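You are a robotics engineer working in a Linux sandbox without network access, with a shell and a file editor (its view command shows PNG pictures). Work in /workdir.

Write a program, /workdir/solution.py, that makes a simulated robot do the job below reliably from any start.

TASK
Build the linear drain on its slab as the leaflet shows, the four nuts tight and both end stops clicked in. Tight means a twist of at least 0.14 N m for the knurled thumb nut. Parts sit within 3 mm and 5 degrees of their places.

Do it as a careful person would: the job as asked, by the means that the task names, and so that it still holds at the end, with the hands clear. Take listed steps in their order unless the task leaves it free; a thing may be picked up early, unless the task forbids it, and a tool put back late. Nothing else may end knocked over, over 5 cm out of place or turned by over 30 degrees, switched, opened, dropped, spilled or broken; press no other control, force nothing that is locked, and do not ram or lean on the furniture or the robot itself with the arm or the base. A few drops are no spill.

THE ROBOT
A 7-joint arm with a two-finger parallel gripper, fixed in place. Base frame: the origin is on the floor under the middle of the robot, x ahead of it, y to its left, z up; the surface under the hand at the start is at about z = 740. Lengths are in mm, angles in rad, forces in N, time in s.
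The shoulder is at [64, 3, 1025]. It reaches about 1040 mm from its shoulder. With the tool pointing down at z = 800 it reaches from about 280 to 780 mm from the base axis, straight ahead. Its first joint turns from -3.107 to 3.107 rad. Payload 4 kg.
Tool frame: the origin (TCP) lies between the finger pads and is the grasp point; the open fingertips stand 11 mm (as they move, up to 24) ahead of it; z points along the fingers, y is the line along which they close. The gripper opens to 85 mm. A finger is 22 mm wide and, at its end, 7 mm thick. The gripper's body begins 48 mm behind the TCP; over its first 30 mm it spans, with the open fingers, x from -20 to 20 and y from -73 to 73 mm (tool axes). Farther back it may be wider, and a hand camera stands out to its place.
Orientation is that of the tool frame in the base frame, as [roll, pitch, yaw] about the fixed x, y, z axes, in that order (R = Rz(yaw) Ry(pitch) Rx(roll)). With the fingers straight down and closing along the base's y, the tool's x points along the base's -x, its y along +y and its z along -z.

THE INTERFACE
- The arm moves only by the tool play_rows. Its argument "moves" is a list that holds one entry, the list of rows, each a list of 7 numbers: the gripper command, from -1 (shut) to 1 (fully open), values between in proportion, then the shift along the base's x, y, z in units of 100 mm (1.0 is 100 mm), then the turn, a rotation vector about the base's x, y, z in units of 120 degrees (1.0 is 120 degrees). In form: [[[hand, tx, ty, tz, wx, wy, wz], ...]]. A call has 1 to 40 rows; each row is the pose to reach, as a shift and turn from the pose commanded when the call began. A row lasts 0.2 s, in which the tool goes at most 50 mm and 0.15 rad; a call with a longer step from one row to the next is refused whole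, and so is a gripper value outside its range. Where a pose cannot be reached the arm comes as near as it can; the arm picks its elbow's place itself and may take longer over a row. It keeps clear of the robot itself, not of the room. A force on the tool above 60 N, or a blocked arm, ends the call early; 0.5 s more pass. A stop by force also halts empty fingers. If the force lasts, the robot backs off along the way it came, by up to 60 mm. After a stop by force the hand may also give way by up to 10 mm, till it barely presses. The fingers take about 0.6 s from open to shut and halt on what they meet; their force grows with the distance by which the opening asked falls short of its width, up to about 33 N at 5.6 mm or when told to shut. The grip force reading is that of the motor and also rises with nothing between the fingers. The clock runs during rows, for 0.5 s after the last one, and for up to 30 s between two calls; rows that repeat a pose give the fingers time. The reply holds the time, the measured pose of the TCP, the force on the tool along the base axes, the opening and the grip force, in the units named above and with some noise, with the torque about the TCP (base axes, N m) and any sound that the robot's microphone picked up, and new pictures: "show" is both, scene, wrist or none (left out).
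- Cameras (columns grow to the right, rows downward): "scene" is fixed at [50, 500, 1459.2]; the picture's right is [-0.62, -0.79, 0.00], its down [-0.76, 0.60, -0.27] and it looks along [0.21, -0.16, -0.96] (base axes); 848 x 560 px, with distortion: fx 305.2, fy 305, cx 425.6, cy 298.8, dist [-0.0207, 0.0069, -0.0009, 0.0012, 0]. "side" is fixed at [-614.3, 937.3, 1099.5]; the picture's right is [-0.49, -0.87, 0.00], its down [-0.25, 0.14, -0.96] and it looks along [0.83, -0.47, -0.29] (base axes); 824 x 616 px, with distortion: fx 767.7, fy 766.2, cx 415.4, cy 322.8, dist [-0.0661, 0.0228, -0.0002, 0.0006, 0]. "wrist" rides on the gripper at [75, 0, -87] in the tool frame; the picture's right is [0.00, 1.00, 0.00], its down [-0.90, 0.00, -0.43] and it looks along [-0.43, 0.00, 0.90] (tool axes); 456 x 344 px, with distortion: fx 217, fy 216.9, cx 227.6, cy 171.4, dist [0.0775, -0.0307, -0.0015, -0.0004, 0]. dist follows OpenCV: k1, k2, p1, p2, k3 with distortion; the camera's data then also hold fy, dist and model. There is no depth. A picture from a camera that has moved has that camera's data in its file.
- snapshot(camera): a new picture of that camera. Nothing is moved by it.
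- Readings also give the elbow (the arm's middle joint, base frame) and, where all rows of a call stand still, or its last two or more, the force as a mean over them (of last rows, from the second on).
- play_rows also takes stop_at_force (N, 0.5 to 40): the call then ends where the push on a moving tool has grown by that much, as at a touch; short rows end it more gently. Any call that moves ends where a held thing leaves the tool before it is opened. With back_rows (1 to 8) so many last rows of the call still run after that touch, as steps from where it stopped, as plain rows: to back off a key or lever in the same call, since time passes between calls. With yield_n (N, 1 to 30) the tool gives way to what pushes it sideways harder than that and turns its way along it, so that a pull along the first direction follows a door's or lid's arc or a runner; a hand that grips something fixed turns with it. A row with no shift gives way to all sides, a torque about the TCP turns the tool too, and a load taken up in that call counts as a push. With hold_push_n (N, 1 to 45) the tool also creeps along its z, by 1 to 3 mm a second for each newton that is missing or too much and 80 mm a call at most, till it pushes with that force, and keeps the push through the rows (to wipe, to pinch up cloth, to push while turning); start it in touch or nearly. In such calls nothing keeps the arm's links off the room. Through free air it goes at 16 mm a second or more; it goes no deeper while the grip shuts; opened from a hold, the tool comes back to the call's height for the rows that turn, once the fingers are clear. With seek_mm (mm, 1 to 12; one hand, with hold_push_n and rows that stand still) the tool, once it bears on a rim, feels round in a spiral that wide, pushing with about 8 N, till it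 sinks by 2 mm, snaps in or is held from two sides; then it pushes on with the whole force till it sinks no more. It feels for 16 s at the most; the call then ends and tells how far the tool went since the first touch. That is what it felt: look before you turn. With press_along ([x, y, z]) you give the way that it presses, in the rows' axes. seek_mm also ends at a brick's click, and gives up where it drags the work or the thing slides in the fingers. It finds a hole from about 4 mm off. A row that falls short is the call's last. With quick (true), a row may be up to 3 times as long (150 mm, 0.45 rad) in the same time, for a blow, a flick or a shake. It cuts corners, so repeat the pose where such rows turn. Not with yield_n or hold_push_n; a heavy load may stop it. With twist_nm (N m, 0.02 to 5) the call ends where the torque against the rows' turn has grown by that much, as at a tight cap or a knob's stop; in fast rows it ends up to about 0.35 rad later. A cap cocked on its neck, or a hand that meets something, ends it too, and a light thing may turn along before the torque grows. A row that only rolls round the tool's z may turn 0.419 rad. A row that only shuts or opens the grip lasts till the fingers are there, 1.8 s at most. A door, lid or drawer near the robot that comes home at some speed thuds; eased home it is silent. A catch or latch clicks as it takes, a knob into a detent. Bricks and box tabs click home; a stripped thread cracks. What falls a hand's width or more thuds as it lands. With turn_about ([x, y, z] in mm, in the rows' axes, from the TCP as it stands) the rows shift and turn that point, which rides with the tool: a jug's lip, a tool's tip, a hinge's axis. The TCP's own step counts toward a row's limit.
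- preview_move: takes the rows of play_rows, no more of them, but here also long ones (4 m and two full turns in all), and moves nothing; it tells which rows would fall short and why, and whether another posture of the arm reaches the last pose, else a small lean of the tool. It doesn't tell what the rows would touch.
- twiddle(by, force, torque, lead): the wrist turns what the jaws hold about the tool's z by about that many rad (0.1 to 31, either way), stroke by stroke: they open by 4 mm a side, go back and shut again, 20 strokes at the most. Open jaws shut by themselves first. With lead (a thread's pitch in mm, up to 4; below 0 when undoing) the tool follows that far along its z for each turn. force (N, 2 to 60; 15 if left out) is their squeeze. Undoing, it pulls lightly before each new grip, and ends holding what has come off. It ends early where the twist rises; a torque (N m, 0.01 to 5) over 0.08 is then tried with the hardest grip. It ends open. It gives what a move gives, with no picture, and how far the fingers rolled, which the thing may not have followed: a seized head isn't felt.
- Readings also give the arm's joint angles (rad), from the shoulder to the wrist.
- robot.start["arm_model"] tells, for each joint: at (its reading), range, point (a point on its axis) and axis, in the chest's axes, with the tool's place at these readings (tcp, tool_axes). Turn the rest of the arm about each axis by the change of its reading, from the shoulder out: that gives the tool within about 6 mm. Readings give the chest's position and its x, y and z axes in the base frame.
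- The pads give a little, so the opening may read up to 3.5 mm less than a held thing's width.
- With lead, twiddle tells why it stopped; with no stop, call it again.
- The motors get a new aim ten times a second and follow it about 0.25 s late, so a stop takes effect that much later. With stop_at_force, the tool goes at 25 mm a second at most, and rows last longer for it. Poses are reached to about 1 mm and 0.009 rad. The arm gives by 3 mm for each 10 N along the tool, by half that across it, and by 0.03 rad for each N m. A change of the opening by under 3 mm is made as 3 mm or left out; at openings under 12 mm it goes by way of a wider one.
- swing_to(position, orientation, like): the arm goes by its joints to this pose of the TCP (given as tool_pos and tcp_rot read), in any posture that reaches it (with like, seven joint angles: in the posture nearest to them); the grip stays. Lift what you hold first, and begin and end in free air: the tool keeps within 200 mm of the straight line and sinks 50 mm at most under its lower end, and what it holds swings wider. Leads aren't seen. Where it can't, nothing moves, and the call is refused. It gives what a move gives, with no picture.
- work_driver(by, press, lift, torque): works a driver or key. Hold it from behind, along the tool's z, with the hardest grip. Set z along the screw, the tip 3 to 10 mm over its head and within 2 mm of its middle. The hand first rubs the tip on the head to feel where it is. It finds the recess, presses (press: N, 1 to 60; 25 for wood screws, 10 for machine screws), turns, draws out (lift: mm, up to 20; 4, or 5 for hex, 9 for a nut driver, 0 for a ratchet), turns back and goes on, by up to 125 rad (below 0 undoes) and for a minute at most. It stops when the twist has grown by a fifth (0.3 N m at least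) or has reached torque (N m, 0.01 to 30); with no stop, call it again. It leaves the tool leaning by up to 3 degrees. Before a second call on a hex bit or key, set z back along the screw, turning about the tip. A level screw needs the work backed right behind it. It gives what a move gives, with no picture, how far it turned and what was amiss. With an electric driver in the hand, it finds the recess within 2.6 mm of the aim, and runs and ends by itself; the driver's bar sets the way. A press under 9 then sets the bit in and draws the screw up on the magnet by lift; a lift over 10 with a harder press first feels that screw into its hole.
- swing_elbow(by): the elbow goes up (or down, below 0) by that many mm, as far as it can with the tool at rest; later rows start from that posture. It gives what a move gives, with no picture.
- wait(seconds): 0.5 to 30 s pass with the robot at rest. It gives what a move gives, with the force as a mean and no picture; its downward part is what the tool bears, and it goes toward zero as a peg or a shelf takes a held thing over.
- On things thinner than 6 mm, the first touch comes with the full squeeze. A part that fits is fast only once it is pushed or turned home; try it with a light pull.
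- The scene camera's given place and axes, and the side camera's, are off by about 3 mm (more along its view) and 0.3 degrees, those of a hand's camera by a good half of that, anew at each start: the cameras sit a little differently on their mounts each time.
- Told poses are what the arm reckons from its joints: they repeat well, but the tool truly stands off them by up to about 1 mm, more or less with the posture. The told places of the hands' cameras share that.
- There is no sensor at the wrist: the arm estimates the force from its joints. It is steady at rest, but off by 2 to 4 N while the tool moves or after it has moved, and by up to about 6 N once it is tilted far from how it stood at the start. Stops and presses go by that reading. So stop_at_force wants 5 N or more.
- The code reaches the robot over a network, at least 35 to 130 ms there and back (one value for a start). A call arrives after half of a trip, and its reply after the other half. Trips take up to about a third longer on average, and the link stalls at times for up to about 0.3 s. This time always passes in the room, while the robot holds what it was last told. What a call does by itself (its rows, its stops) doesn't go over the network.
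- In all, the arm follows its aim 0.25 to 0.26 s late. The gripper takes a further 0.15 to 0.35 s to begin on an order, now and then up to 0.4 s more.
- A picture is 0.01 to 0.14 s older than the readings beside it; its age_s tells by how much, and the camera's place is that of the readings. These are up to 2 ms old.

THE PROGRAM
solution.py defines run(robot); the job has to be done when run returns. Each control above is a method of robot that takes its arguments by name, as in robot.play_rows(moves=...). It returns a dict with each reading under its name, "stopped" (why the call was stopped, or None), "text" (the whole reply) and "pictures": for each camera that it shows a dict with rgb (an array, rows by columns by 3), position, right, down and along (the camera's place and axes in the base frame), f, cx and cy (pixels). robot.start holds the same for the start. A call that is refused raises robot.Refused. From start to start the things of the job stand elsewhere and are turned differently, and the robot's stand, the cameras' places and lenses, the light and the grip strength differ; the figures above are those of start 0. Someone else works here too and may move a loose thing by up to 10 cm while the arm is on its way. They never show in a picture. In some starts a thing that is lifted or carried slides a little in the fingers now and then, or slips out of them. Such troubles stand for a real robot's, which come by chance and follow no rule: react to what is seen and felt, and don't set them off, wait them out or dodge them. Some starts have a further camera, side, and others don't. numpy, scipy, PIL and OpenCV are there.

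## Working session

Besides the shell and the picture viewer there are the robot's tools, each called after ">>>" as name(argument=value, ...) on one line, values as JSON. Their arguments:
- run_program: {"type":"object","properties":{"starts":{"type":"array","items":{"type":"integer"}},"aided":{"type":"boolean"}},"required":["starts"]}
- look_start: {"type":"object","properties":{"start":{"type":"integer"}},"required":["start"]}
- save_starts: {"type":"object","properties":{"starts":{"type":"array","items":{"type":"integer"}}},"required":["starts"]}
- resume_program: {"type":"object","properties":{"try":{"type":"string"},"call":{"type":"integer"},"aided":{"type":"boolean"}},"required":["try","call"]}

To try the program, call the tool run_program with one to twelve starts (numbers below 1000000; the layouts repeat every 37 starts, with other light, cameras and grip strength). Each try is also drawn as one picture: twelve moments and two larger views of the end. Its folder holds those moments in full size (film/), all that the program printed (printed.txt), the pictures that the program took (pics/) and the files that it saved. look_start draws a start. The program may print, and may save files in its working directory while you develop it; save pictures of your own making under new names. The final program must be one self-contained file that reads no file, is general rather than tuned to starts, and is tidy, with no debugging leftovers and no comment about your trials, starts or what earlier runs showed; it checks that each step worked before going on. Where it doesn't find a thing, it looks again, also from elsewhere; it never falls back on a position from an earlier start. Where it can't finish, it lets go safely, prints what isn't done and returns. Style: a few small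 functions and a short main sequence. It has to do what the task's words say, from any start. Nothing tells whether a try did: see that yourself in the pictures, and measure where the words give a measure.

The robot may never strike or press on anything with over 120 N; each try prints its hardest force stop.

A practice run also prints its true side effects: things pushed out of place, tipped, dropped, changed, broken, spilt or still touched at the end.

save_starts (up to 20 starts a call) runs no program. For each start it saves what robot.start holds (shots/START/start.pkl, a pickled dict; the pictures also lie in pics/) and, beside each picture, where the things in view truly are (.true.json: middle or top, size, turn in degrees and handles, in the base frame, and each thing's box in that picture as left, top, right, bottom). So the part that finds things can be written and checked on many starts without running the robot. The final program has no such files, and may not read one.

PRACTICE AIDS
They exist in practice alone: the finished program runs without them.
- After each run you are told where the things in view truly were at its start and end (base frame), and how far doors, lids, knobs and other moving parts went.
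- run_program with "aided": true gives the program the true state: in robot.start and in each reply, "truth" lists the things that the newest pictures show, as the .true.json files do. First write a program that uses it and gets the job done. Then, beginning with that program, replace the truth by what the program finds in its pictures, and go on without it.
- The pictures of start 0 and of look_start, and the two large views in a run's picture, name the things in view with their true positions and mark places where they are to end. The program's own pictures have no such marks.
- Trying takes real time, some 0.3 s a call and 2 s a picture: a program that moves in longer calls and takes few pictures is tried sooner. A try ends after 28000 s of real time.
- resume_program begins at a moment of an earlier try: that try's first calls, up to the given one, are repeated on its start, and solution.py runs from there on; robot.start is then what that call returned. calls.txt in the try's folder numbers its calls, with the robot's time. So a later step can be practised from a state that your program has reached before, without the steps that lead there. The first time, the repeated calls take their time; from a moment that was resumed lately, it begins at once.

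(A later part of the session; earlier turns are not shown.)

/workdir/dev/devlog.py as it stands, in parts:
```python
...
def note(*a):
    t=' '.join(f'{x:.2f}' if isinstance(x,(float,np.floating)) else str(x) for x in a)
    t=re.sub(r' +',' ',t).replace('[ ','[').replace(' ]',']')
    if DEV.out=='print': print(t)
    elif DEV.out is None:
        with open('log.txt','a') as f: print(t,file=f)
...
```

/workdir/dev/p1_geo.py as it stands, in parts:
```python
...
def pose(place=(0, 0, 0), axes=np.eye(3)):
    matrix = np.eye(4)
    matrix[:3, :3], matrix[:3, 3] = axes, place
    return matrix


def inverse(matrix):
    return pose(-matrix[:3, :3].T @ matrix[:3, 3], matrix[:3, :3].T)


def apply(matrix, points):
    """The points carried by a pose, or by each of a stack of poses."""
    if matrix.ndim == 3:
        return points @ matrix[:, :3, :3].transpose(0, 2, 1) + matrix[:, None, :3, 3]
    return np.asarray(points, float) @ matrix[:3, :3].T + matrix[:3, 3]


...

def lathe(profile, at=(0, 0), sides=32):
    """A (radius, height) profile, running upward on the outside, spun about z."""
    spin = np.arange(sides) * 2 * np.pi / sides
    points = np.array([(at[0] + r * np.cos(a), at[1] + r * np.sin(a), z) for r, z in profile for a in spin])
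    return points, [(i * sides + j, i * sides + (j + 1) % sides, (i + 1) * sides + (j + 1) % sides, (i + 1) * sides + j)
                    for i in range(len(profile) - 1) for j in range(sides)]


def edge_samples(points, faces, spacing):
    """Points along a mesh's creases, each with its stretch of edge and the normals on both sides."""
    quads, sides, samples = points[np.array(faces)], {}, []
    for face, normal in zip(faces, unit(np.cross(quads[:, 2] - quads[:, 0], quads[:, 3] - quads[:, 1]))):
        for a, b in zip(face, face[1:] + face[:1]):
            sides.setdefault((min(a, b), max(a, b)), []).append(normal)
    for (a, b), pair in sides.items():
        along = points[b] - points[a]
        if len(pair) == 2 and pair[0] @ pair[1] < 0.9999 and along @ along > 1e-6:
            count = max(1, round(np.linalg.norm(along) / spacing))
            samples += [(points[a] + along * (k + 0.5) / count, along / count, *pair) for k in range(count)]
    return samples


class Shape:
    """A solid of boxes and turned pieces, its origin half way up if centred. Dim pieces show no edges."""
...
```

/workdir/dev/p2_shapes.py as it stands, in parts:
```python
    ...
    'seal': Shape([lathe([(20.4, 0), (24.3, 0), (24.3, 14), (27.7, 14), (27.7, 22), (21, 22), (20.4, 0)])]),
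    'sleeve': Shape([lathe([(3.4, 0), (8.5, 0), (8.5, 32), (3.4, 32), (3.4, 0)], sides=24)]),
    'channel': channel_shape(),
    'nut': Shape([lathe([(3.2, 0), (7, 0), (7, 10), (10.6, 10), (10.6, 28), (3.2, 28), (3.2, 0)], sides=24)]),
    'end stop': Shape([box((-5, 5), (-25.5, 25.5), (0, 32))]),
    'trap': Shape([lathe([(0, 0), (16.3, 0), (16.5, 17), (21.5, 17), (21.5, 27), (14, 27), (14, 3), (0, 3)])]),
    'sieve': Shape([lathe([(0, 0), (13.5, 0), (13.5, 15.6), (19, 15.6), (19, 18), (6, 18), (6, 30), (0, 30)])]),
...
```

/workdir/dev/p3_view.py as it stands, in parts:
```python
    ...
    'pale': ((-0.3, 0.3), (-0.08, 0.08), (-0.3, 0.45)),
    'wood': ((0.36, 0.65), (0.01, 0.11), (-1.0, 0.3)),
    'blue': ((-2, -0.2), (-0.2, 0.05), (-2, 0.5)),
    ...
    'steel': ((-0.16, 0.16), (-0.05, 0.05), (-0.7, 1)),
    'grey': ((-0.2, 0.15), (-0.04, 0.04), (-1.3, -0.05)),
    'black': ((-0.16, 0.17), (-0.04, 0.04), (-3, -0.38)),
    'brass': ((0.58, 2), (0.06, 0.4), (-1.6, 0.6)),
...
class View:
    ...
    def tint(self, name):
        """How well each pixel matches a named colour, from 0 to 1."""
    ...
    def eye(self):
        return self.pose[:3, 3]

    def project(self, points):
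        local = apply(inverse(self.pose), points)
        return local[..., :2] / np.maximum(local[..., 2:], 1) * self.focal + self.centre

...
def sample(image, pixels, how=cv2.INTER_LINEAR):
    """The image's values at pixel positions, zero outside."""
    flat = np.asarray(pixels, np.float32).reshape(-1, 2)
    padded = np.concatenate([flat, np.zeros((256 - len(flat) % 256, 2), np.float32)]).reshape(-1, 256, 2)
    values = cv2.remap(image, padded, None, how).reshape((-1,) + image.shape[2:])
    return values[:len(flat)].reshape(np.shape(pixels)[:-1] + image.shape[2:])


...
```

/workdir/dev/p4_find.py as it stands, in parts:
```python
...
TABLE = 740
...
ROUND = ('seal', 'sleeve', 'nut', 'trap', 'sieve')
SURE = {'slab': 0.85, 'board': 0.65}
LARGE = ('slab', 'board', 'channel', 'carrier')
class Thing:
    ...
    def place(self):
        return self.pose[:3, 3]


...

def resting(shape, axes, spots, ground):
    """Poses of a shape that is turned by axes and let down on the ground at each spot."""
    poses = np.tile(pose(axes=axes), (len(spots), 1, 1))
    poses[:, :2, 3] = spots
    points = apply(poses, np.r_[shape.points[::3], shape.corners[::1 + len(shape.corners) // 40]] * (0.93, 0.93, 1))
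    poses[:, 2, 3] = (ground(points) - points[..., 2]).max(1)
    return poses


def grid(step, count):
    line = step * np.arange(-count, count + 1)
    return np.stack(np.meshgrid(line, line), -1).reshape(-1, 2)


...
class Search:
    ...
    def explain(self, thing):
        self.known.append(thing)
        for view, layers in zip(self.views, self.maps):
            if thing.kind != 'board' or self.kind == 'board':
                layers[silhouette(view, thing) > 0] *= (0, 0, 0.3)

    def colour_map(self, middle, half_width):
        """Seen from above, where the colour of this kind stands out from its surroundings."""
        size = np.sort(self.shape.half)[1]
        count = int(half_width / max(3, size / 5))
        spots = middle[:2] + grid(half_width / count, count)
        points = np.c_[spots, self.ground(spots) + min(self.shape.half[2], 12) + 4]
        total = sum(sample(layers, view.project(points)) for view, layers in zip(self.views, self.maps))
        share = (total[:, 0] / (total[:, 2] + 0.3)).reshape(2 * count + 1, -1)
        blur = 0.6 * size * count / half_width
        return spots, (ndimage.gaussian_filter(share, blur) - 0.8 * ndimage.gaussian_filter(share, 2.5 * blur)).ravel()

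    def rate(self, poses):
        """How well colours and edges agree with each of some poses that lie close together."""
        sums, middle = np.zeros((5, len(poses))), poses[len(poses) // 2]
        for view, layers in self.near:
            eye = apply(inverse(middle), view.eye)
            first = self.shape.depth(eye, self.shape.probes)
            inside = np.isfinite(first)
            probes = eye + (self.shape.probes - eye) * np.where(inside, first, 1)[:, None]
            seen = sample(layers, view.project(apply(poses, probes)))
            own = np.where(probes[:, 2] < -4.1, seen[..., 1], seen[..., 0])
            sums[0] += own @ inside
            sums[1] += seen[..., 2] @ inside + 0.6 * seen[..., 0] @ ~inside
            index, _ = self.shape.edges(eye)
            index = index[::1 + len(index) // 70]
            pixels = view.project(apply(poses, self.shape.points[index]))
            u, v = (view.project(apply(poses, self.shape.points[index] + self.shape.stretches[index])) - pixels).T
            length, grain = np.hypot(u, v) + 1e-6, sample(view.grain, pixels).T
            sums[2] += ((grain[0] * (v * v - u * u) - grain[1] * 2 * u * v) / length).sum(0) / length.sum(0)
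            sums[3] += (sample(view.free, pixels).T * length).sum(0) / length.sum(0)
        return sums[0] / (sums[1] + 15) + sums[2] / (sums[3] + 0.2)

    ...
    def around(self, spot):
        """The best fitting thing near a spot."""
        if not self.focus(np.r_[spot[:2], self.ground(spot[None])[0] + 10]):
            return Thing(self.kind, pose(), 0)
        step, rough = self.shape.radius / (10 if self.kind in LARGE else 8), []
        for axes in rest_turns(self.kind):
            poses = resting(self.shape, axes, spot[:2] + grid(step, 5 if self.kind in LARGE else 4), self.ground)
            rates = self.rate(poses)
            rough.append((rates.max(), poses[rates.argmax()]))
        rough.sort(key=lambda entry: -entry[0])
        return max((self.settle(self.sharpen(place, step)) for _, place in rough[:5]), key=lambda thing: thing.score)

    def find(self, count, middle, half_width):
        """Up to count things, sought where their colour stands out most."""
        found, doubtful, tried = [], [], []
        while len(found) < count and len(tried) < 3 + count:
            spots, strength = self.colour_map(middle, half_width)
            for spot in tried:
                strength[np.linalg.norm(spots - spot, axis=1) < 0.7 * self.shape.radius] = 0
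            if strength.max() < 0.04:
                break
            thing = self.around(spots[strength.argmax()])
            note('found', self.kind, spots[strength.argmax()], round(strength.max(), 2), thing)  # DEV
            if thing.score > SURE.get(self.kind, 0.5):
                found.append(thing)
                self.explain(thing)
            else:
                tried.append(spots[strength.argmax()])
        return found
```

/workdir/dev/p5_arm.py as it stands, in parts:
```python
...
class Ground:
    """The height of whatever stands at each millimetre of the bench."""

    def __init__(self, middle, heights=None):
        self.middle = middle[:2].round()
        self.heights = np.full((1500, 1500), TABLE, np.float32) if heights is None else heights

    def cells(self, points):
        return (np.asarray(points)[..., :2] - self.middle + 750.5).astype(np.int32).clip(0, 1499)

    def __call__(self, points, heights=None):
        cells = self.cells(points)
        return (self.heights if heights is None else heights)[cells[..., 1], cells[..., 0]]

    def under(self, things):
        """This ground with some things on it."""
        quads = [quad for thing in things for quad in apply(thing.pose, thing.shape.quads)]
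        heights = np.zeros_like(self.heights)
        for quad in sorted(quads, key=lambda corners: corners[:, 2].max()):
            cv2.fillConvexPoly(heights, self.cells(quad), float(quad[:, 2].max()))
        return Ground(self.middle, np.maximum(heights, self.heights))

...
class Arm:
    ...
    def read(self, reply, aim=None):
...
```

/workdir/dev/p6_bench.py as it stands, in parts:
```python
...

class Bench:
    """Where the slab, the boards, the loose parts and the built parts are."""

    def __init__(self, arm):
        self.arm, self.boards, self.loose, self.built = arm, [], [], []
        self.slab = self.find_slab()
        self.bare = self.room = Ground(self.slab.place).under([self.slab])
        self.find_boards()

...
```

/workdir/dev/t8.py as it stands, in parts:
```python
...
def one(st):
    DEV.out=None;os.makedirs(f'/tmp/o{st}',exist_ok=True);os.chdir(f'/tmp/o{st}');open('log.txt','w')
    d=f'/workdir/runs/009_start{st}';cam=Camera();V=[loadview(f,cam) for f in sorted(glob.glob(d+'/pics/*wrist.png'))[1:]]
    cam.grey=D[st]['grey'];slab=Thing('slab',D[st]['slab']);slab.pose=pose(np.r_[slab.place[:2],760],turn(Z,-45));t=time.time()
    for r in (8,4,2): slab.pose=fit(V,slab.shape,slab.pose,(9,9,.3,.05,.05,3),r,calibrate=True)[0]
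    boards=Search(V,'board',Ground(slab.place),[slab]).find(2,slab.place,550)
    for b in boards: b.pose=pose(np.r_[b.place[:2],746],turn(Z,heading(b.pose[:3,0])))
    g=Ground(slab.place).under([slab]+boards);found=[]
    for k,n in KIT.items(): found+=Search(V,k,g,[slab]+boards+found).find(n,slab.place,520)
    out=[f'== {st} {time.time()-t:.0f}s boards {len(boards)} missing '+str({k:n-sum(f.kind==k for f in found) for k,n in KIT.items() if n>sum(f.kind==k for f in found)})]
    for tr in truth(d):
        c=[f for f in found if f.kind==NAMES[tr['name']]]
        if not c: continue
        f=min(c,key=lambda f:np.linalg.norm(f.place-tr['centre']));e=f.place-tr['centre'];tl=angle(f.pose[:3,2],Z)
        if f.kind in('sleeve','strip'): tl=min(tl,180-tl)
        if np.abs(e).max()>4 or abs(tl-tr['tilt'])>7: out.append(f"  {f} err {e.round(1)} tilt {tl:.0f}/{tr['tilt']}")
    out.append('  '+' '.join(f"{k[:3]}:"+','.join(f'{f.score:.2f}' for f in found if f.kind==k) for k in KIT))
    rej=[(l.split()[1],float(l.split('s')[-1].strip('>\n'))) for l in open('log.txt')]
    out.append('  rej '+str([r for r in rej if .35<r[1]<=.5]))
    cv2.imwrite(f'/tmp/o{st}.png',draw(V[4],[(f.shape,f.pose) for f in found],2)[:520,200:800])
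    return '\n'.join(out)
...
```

View /workdir/dev/m1.png

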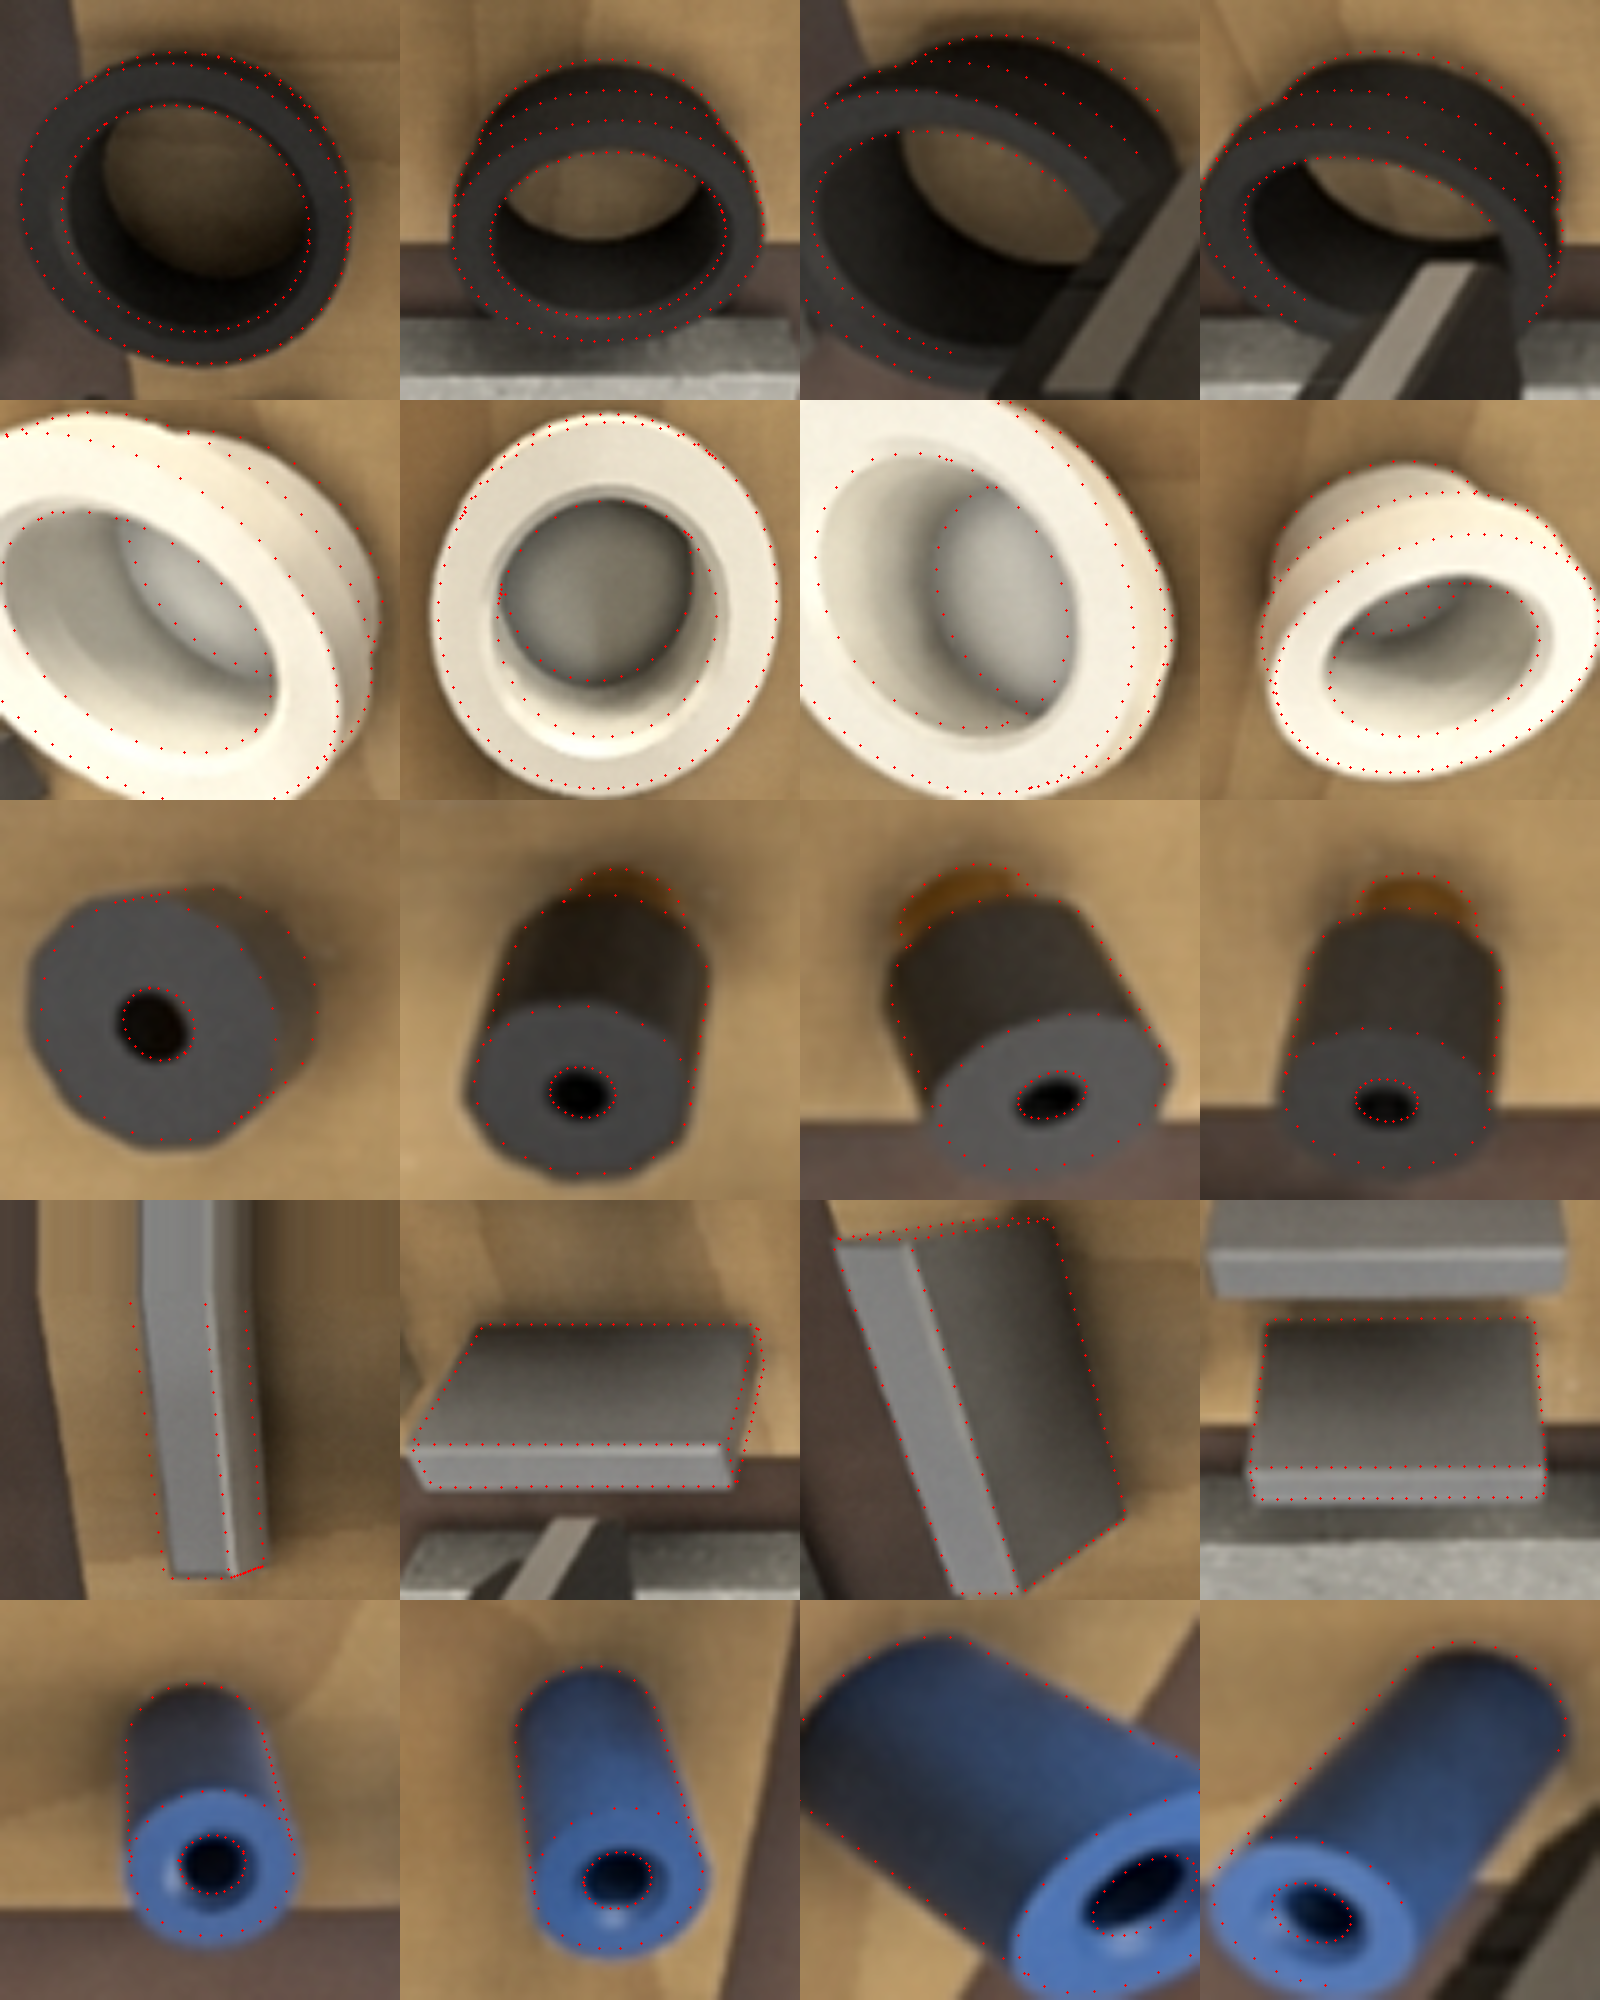

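```bash
cd /workdir/dev; python3 - <<'E'
s=open('p1_geo.py').read()
i,j=s.index('def lathe'),s.index('def edge_samples')
s=s[:i]+'''def lathe(profile, at=(0, 0), sides=32):
    """A (radius, height) profile, running upward on the outside, spun about z."""
    spin = np.arange(sides) * 2 * np.pi / sides
    points = np.array([(at[0] + r * np.cos(a), at[1] + r * np.sin(a), z) for r, z in profile for a in spin])
    rings = [sides * profile.index(point) for point in profile]
    return points, [(low + k, low + (k + 1) % sides, high + (k + 1) % sides, high + k)
                    for low, high in zip(rings, rings[1:]) for k in range(sides)]


'''+s[j:]
open('p1_geo.py','w').write(s)
s=open('p2_shapes.py').read()
s=s.replace("lathe([(3.4, 0), (8.5, 0), (8.5, 32), (3.4, 32), (3.4, 0)], sides=24)","lathe([(3.6, 0), (8.5, 0), (8.5, 32), (3.6, 32), (3.6, 0)], sides=24)")
s=s.replace("(10.6, 10), (10.6, 28), (3.2, 28), (3.2, 0)]","(10.85, 10), (10.85, 28), (3.1, 28), (3.1, 0)]").replace("[(3.2, 0), (7, 0)","[(3.1, 0), (7, 0)")
s=s.replace("Shape([lathe([(0, 0), (16.3, 0), (16.5, 17), (21.5, 17), (21.5, 27), (14, 27), (14, 3), (0, 3)])])","Shape([lathe([(0, 0), (15.8, 0), (16.5, 2), (16.5, 17), (21.6, 17), (21.6, 27), (15, 27), (14, 24), (14, 3)])],\n                  [lathe([(14, 3), (0, 3)])])")
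open('p2_shapes.py','w').write(s)
s=open('p3_view.py').read()
s=s.replace("'grey': ((-0.2, 0.15), (-0.04, 0.04), (-1.3, -0.05))","'grey': ((-0.2, 0.24), (-0.033, 0.04), (-1.3, 0.12))").replace("'black': ((-0.16, 0.17), (-0.04, 0.04), (-3, -0.38))","'black': ((-0.16, 0.28), (-0.033, 0.04), (-3, -0.38))")
open('p3_view.py','w').write(s)
s=open('p4_find.py').read()
i,j=s.index('    def colour_map'),s.index('    def rate')
s=s[:i]+'''    def colour_map(self, frame, half):
        """Seen from above, how the colour of this kind stands out over a rectangle."""
        size = np.sort(self.shape.half)[1]
        step = max(3, size / 5)
        local = np.stack(np.meshgrid(*(np.arange(-reach - 3 * size, reach + 3 * size, step) for reach in half[:2]), 0), -1)
        points = apply(frame, local[:, :, 0])
        points[..., 2] = self.ground(points) + min(self.shape.half[2], 12) + 4
        total = sum(sample(layers, view.project(points)) for view, layers in zip(self.views, self.maps))
        share = total[..., 0] / (total[..., 2] + 0.3)
        strength = ndimage.gaussian_filter(share, 0.6 * size / step) - 0.8 * ndimage.gaussian_filter(share, 1.5 * size / step)
        inside = np.all(np.abs(local[:, :, 0, :2]) < half[:2], -1)
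        return points[inside], strength[inside]

'''+s[j:]
i=s.index('    def find(')
s=s[:i]+'''    def find(self, count, frame, half):
        """Up to count things within a rectangle, sought where their colour stands out most."""
        found, tried = [], []
        while len(found) < count and len(tried) < 3 + count:
            spots, strength = self.colour_map(frame, half)
            for spot in tried:
                strength[np.linalg.norm(spots - spot, axis=1) < 0.7 * self.shape.radius] = 0
            if strength.max() < 0.04:
                break
            thing = self.around(spots[strength.argmax()])
            note('found', self.kind, spots[strength.argmax()], round(strength.max(), 2), thing)  # DEV
            if thing.score > SURE.get(self.kind, 0.6):
                found.append(thing)
                self.explain(thing)
            else:
                tried.append(spots[strength.argmax()])
        return found
'''
s=s.replace("step, rough = self.shape.radius / (10 if self.kind in LARGE else 8), []","step, rough = self.shape.radius / 8, []").replace("grid(step, 5 if self.kind in LARGE else 4)","grid(step, 7 if self.kind in LARGE else 4)")
open('p4_find.py','w').write(s)
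s=open('t8.py').read()
s=s.replace("find(2,slab.place,550)","find(2,slab.pose,(450,150))").replace("find(n,slab.place,520)","find(n,slab.pose@pose((30,-15,0)),(500,225))").replace(".35<r[1]<=.5",".45<r[1]<=.6").replace("np.abs(e).max()>4 or abs(tl-tr['tilt'])>7","np.abs(e).max()>8 and f.kind!='nut' or abs(tl-tr['tilt'])>7")
open('t8.py','w').write(s)
E
python3 t8.py
```

```text
== 38 21s boards 2 missing {'seal': 1}
  <channel [-70.7 483.4 777.2] z[0.01 0.   1.  ] x44.3 s0.61> err [-126.7 -116.6   -1.8] tilt 1/0
  sle:0.77,0.87,0.88,0.88 sie:0.86 bri:0.88,0.89 str:0.98,0.98,0.99 cha:0.61 car:0.92 tra:0.93 sea: end:0.73,0.61 nut:0.74,0.86,0.81,0.81
  rej [('seal', 0.46), ('seal', 0.46), ('seal', 0.49), ('end', 0.55), ('end', 0.55), ('end', 0.5), ('nut', 0.51)]
== 39 24s boards 2 missing {'channel': 1}
  sle:0.88,0.95,0.94,0.96 sie:0.95 bri:0.94,0.95 str:0.99,1.07,1.05 cha: car:0.99 tra:0.89 sea:0.96 end:0.93,0.98 nut:0.74,0.86,0.87,0.82
  rej [('channel', 0.46), ('channel', 0.58), ('channel', 0.58), ('seal', 0.47)]
== 40 21s boards 2 missing {'seal': 1}
  sle:0.90,0.88,0.86,0.90 sie:0.96 bri:0.92,0.89 str:1.03,1.04,1.02 cha:0.91 car:0.97 tra:0.98 sea: end:0.89,0.87 nut:0.90,0.86,0.88,0.83
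  rej [('seal', 0.49)]
== 41 21s boards 2 missing {'seal': 1, 'nut': 2}
  sle:0.83,0.94,0.84,0.91 sie:0.89 bri:0.92,0.84 str:0.97,1.00,0.99 cha:0.92 car:1.03 tra:0.90 sea: end:0.95,0.94 nut:0.76,0.90
  rej [('seal', 0.57), ('seal', 0.6), ('seal', 0.55), ('seal', 0.55), ('nut', 0.47), ('nut', 0.59), ('nut', 0.47)]
== 42 18s boards 2 missing {}
  <trap [503.6 634.  763.2] z[-0.64 -0.62 -0.45] x52.0 s0.70> err [ 89.6 475.    4.2] tilt 116/74
  sle:0.95,0.82,0.86,0.99 sie:0.99 bri:0.91,0.95 str:1.01,1.03,0.99 cha:0.94 car:0.99 tra:0.70 sea:0.99 end:0.91,0.91 nut:0.89,0.85,0.85,0.86
  rej []
== 43 18s boards 2 missing {}
  <sleeve [591.5 386.2 756.6] z[-0.77  0.5   0.4 ] x130.9 s0.76> err [-3.5  1.2  8.6] tilt 66/90
  sle:0.76,0.86,0.93,0.88 sie:0.93 bri:0.93,0.92 str:1.00,1.05,1.06 cha:0.96 car:1.06 tra:0.93 sea:0.94 end:0.93,0.98 nut:0.88,0.85,0.75,0.87
  rej []
== 44 20s boards 2 missing {}
  <carrier [705.6 453.9 742.2] z[0.12 0.11 0.99] x142.2 s0.67> err [ 493.6 -137.1  -13.8] tilt 9/0
  sle:1.00,0.94,0.93,0.98 sie:0.80 bri:0.94,0.92 str:1.00,1.01,0.80 cha:0.93 car:0.67 tra:1.02 sea:0.90 end:1.06,0.92 nut:0.88,0.86,0.91,0.86
  rej [('channel', 0.48), ('seal', 0.48), ('seal', 0.47), ('seal', 0.55)]
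== 45 19s boards 2 missing {}
  <seal [117.2 303.2 765.5] z[-0.7   0.7   0.12] x120.7 s0.62> err [-317.8   17.2    2.5] tilt 83/0
  <trap [487.6 237.1 767. ] z[ 0.05 -0.15  0.99] x-129.1 s0.92> err [-0.4  4.1  2. ] tilt 9/0
  sle:0.89,0.76,0.88,0.97 sie:0.84 bri:0.92,0.92 str:0.98,1.00,1.01 cha:0.94 car:1.01 tra:0.92 sea:0.62 end:0.91,0.91 nut:0.86,0.82,0.84,0.79
  rej []
== 46 20s boards 2 missing {}
  <seal [249.2 255.7 765.3] z[ 1.   -0.02 -0.04] x179.4 s0.60> err [-172.8  -94.3    2.3] tilt 92/0
  sle:0.87,0.90,0.84,0.90 sie:0.89 bri:0.89,0.80 str:1.02,1.02,1.01 cha:0.88 car:1.01 tra:0.89 sea:0.60 end:0.95,0.96 nut:0.86,0.91,0.89,0.84
  rej [('channel', 0.56), ('carrier', 0.52), ('seal', 0.5), ('seal', 0.6)]
== 47 23s boards 2 missing {'seal': 1}
  <sleeve [660.9 206.4 748.6] z[ 0.72 -0.69  0.13] x-32.9 s0.89> err [3.9 5.4 0.6] tilt 82/90
  sle:0.89,0.81,0.78,0.69 sie:0.82 bri:0.88,0.86 str:1.00,1.00,0.95 cha:0.89 car:0.88 tra:0.95 sea: end:0.89,0.90 nut:0.89,0.88,0.71,0.73
  rej [('seal', 0.59), ('seal', 0.47), ('seal', 0.58), ('nut', 0.47), ('nut', 0.49)]
== 48 22s boards 2 missing {'seal': 1}
  sle:0.97,0.97,0.98,0.87 sie:1.00 bri:0.92,0.96 str:1.07,1.08,1.06 cha:0.92 car:1.01 tra:0.99 sea: end:0.92,0.93 nut:0.87,0.88,0.85,0.84
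  rej [('seal', 0.51)]
== 49 21s boards 2 missing {}
  sle:0.78,0.86,0.85,0.89 sie:0.91 bri:0.86,0.89 str:0.91,0.94,0.91 cha:0.92 car:1.06 tra:0.96 sea:0.89 end:0.89,0.89 nut:0.84,0.81,0.84,0.83
  rej [('channel', 0.59)]
```

```bash
cd /workdir/dev; python3 - <<'E'
s=open('p4_find.py').read()
i,j=s.index('def resting'),s.index('def grid')
s=s[:i]+'''def resting(shape, axes, spots, ground):
    """Poses of a shape that is turned by axes and let down on the ground at each spot."""
    poses = np.tile(pose(axes=axes), (len(spots), 1, 1))
    poses[:, :2, 3] = spots
    body = np.r_[shape.points[::3], shape.corners[::1 + len(shape.corners) // 40]] @ axes.T * (0.8, 0.8, 1)
    poses[:, 2, 3] = (ground(poses[:, None, :3, 3] + body) - body[:, 2]).max(1)
    return poses


'''+s[j:]
i,j=s.index('    def colour_map'),s.index('    def rate')
s=s[:i]+'''    def colour_map(self, middle, reach):
        """Seen from above, how the colour of this kind stands out around a place."""
        size = np.sort(self.shape.half)[1]
        step = max(3.5, size / 5)
        count = int((reach + 3 * size) / step)
        spots = (middle[:2] + grid(step, count)).reshape(2 * count + 1, -1, 2)
        points = np.dstack([spots, self.ground(spots) + min(self.shape.half[2], 12) + 4])
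        total = sum(sample(layers, view.project(points)) for view, layers in zip(self.views, self.maps))
        share = total[..., 0] / (total[..., 2] + 0.3)
        strength = ndimage.gaussian_filter(share, 0.65 * size / step) - 0.8 * ndimage.gaussian_filter(share, 1.5 * size / step)
        inside = (np.linalg.norm(spots - middle[:2], axis=2) < reach) & (self.ground(spots, self.ground.inset) > -14)
        return points[inside], strength[inside]

'''+s[j:]
i=s.index('    def find(')
s=s[:i]+'''    def find(self, count, middle, reach):
        """Up to count things within reach of a place, sought where their colour stands out most."""
        found, doubtful, tried = [], [], []
        least = LEAST_SCORE.get(self.kind, 0.64)
        while len(found) < count and len(tried) < 5 + count:
            spots, strength = self.colour_map(middle, reach)
            for spot in tried:
                strength[np.linalg.norm(spots - spot, axis=1) < 0.7 * self.shape.radius] = 0
            if strength.max(initial=0) < 0.04:
                break
            thing = self.around(spots[strength.argmax()])
            note('found', self.kind, spots[strength.argmax()], round(strength.max(), 2), thing)  # DEV
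            if thing.score > least + 0.12:
                found.append(thing)
                self.explain(thing)
            else:
                tried.append(spots[strength.argmax()])
                doubtful.append(thing)
        for thing in sorted(doubtful, key=lambda other: -other.score):
            if len(found) < count and thing.score > least and not any(thing.overlaps(other) for other in found):
                found.append(thing)
        return found
'''
s=s.replace("SURE = {'slab': 0.85, 'board': 0.65}","LEAST_SCORE = {'slab': 0.85, 'channel': 0.7, 'carrier': 0.72}")
s=s.replace('''        return self.pose[:3, 3]
''','''        return self.pose[:3, 3]

    def overlaps(self, other):
        return bool(np.all(np.abs(apply(inverse(self.pose), other.place)) < self.shape.half + 0.7 * other.shape.half.min()))
''')
open('p4_find.py','w').write(s)

s=open('p3_view.py').read()
s=s.replace("    'wood': (","    'brown': ((0.14, 0.68), (-0.11, 0.11), (-2, 0.6)),\n    'wood': (")
open('p3_view.py','w').write(s)

s=open('p5_arm.py').read()
s=s.replace('''    """The height of whatever stands at each millimetre of the bench."""

    def __init__(self, middle, heights=None):
        self.middle = middle[:2].round()
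        self.heights = np.full((1500, 1500), TABLE, np.float32) if heights is None else heights
''','''    """For each millimetre of the bench, the height of what stands there and how far inside the clear top it is."""

    def __init__(self, middle, heights=np.full((1500, 1500), TABLE, np.float32), inset=np.zeros((1500, 1500), np.float32)):
        self.middle, self.heights, self.inset = middle[:2].round(), heights, inset
''').replace("return Ground(self.middle, np.maximum(heights, self.heights))","return Ground(self.middle, np.maximum(heights, self.heights), self.inset)")
open('p5_arm.py','w').write(s)

s=open('p6_bench.py').read()
s=s.replace('''class Bench:''','''def chart(views, slab, boards):
    """The bare bench, and the same with slopes rising wherever something other than its top shows behind or beside."""
    bare = Ground(slab.place).under([slab, *boards])
    spots = bare.middle + grid(5, 150).reshape(301, 301, 2)[:300, :300] + 2
    points = np.dstack([spots, np.full((300, 300), TABLE)])
    total = sum(sample(np.dstack([view.tint('brown'), view.free]), view.project(points)) for view in views)
    top = np.where(bare(spots) > TABLE, 1, total[..., 0] / (total[..., 1] + 0.1))
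    patches = ndimage.label(ndimage.gaussian_filter(top, 4) > 0.4)[0]
    clear = ndimage.binary_fill_holes(patches == patches[150, 150])
    inset = 5 * (ndimage.distance_transform_edt(clear) - ndimage.distance_transform_edt(~clear))
    slopes = (-1.75 * inset).clip(0, 280) * (apply(inverse(slab.pose), points)[..., 1] > -100)
    bare.inset, slopes = (cv2.resize(image.astype(np.float32), (1500, 1500)) for image in (inset, slopes))
    return bare, Ground(slab.place, bare.heights + slopes, bare.inset)


class Bench:''')
open('p6_bench.py','w').write(s)
s=open('t8.py').read()
s=s.replace("find(2,slab.pose,(450,150))","find(2,slab.place,450)").replace("find(n,slab.pose@pose((30,-15,0)),(500,225))","find(n,slab.place,620)").replace("g=Ground(slab.place).under([slab]+boards);","g,room=chart(V,slab,boards);cv2.imwrite(f'/tmp/g{st}.png',cv2.resize(((room.under([]).heights-730)*2+40*(g.inset>0)).clip(0,255).astype(np.uint8),(450,450))[::-1]);").replace(".45<r[1]<=.6",".55<r[1]<=.76")
s+="\nmont([f'/tmp/g{s}.png' for s in sts],'m2.png',4)\n"
open('t8.py','w').write(s)
E
python3 t8.py
```

```text
== 38 33s boards 2 missing {'seal': 1}
  sle:0.77,0.89,0.88,0.88 sie:0.86 bri:0.88,0.89 str:0.98,0.98,0.99 cha:0.90 car:0.92 tra:0.93 sea: end:0.73,0.72 nut:0.87,0.81,0.80,0.75
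  rej [('channel', 0.61), ('end', 0.72), ('end', 0.65), ('end', 0.57), ('end', 0.69), ('end', 0.73), ('end', 0.58), ('nut', 0.75)]
== 39 35s boards 2 missing {}
  sle:0.88,0.94,0.95,0.96 sie:0.95 bri:0.94,0.95 str:1.05,1.07,0.99 cha:0.85 car:0.98 tra:0.88 sea:0.96 end:0.93,0.98 nut:0.86,0.87,0.82,0.74
  rej [('end', 0.7), ('nut', 0.74), ('nut', 0.74)]
== 40 27s boards 2 missing {'seal': 1}
  sle:0.90,0.88,0.87,0.90 sie:0.95 bri:0.89,0.92 str:1.02,1.04,1.03 cha:0.91 car:0.97 tra:0.98 sea: end:0.89,0.87 nut:0.90,0.86,0.83,0.88
  rej [('end', 0.64), ('end', 0.71), ('end', 0.73), ('end', 0.64)]
== 41 29s boards 2 missing {}
  <seal [178.5 225.7 767.3] z[ 0.9  -0.44  0.01] x-12.5 s0.64> err [-327.5    9.7    4.3] tilt 89/0
  sle:0.94,0.83,0.91,0.84 sie:0.90 bri:0.93,0.84 str:0.97,1.00,0.99 cha:0.92 car:1.03 tra:0.90 sea:0.64 end:0.95,0.94 nut:0.76,0.90,0.77,0.81
  rej [('seal', 0.64), ('seal', 0.57), ('seal', 0.6), ('end', 0.65), ('nut', 0.76), ('nut', 0.63)]
== 42 28s boards 2 missing {}
  <trap [503.3 633.5 764.3] z[-0.64 -0.62 -0.45] x51.7 s0.71> err [ 89.3 474.5   5.3] tilt 116/74
  sle:0.97,0.82,0.86,0.99 sie:0.99 bri:0.91,0.95 str:1.01,1.03,0.99 cha:0.94 car:0.99 tra:0.71 sea:0.98 end:0.91,0.91 nut:0.89,0.85,0.84,0.86
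  rej [('trap', 0.71), ('trap', 0.71), ('trap', 0.71), ('end', 0.64), ('end', 0.7)]
== 43 26s boards 2 missing {}
  sle:0.80,0.86,0.93,0.88 sie:0.93 bri:0.93,0.92 str:1.00,1.05,1.06 cha:0.96 car:1.06 tra:0.93 sea:0.94 end:0.93,0.98 nut:0.88,0.85,0.87,0.79
  rej [('nut', 0.75)]
== 44 30s boards 2 missing {}
  <strip [783.2 223.2 753.9] z[ 0.11 -0.09  0.99] x132.6 s0.74> err [ 0.2  4.2 -3.1] tilt 8/16
  sle:1.00,0.94,0.93,0.98 sie:0.80 bri:0.94,0.92 str:1.01,1.00,0.74 cha:0.93 car:1.03 tra:1.02 sea:0.90 end:1.06,0.92 nut:0.87,0.90,0.85,0.86
  rej [('strip', 0.74), ('strip', 0.74), ('channel', 0.6), ('seal', 0.64), ('end', 0.67)]
== 45 28s boards 2 missing {'seal': 1}
  sle:0.77,0.88,0.89,0.97 sie:0.84 bri:0.92,0.92 str:1.01,1.00,0.98 cha:0.94 car:1.01 tra:0.93 sea: end:0.91,0.91 nut:0.87,0.82,0.84,0.80
  rej [('seal', 0.58), ('seal', 0.61), ('seal', 0.56), ('end', 0.67), ('end', 0.7)]
== 46 30s boards 2 missing {'seal': 1}
  sle:0.87,0.90,0.85,0.90 sie:0.89 bri:0.89,0.80 str:1.01,1.02,1.02 cha:0.88 car:1.01 tra:0.88 sea: end:0.95,0.96 nut:0.87,0.95,0.88,0.84
  rej [('channel', 0.57), ('end', 0.71), ('end', 0.74)]
== 47 35s boards 2 missing {'seal': 1}
  <sleeve [660.9 206.4 748.7] z[ 0.72 -0.69  0.13] x-32.8 s0.89> err [3.9 5.4 0.7] tilt 82/90
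  sle:0.89,0.81,0.79,0.73 sie:0.82 bri:0.88,0.86 str:0.95,1.00,1.00 cha:0.89 car:0.88 tra:0.95 sea: end:0.89,0.90 nut:0.88,0.88,0.73,0.72
  rej [('sleeve', 0.73), ('sleeve', 0.73), ('sleeve', 0.63), ('sleeve', 0.63), ('sleeve', 0.73), ('sleeve', 0.61), ('seal', 0.59), ('end', 0.68), ('end', 0.62), ('nut', 0.72), ('nut', 0.73)]
== 48 27s boards 2 missing {'seal': 1}
  sle:0.97,0.96,0.98,0.87 sie:1.00 bri:0.92,0.96 str:1.07,1.06,1.08 cha:0.92 car:1.01 tra:0.99 sea: end:0.92,0.93 nut:0.87,0.88,0.85,0.85
  rej [('seal', 0.57), ('end', 0.7), ('end', 0.72)]
== 49 23s boards 2 missing {}
  sle:0.87,0.86,0.85,0.89 sie:0.91 bri:0.86,0.89 str:0.91,0.94,0.91 cha:0.92 car:1.06 tra:0.96 sea:0.88 end:0.80,0.89 nut:0.84,0.81,0.84,0.83
  rej [('end', 0.72), ('end', 0.69)]
```

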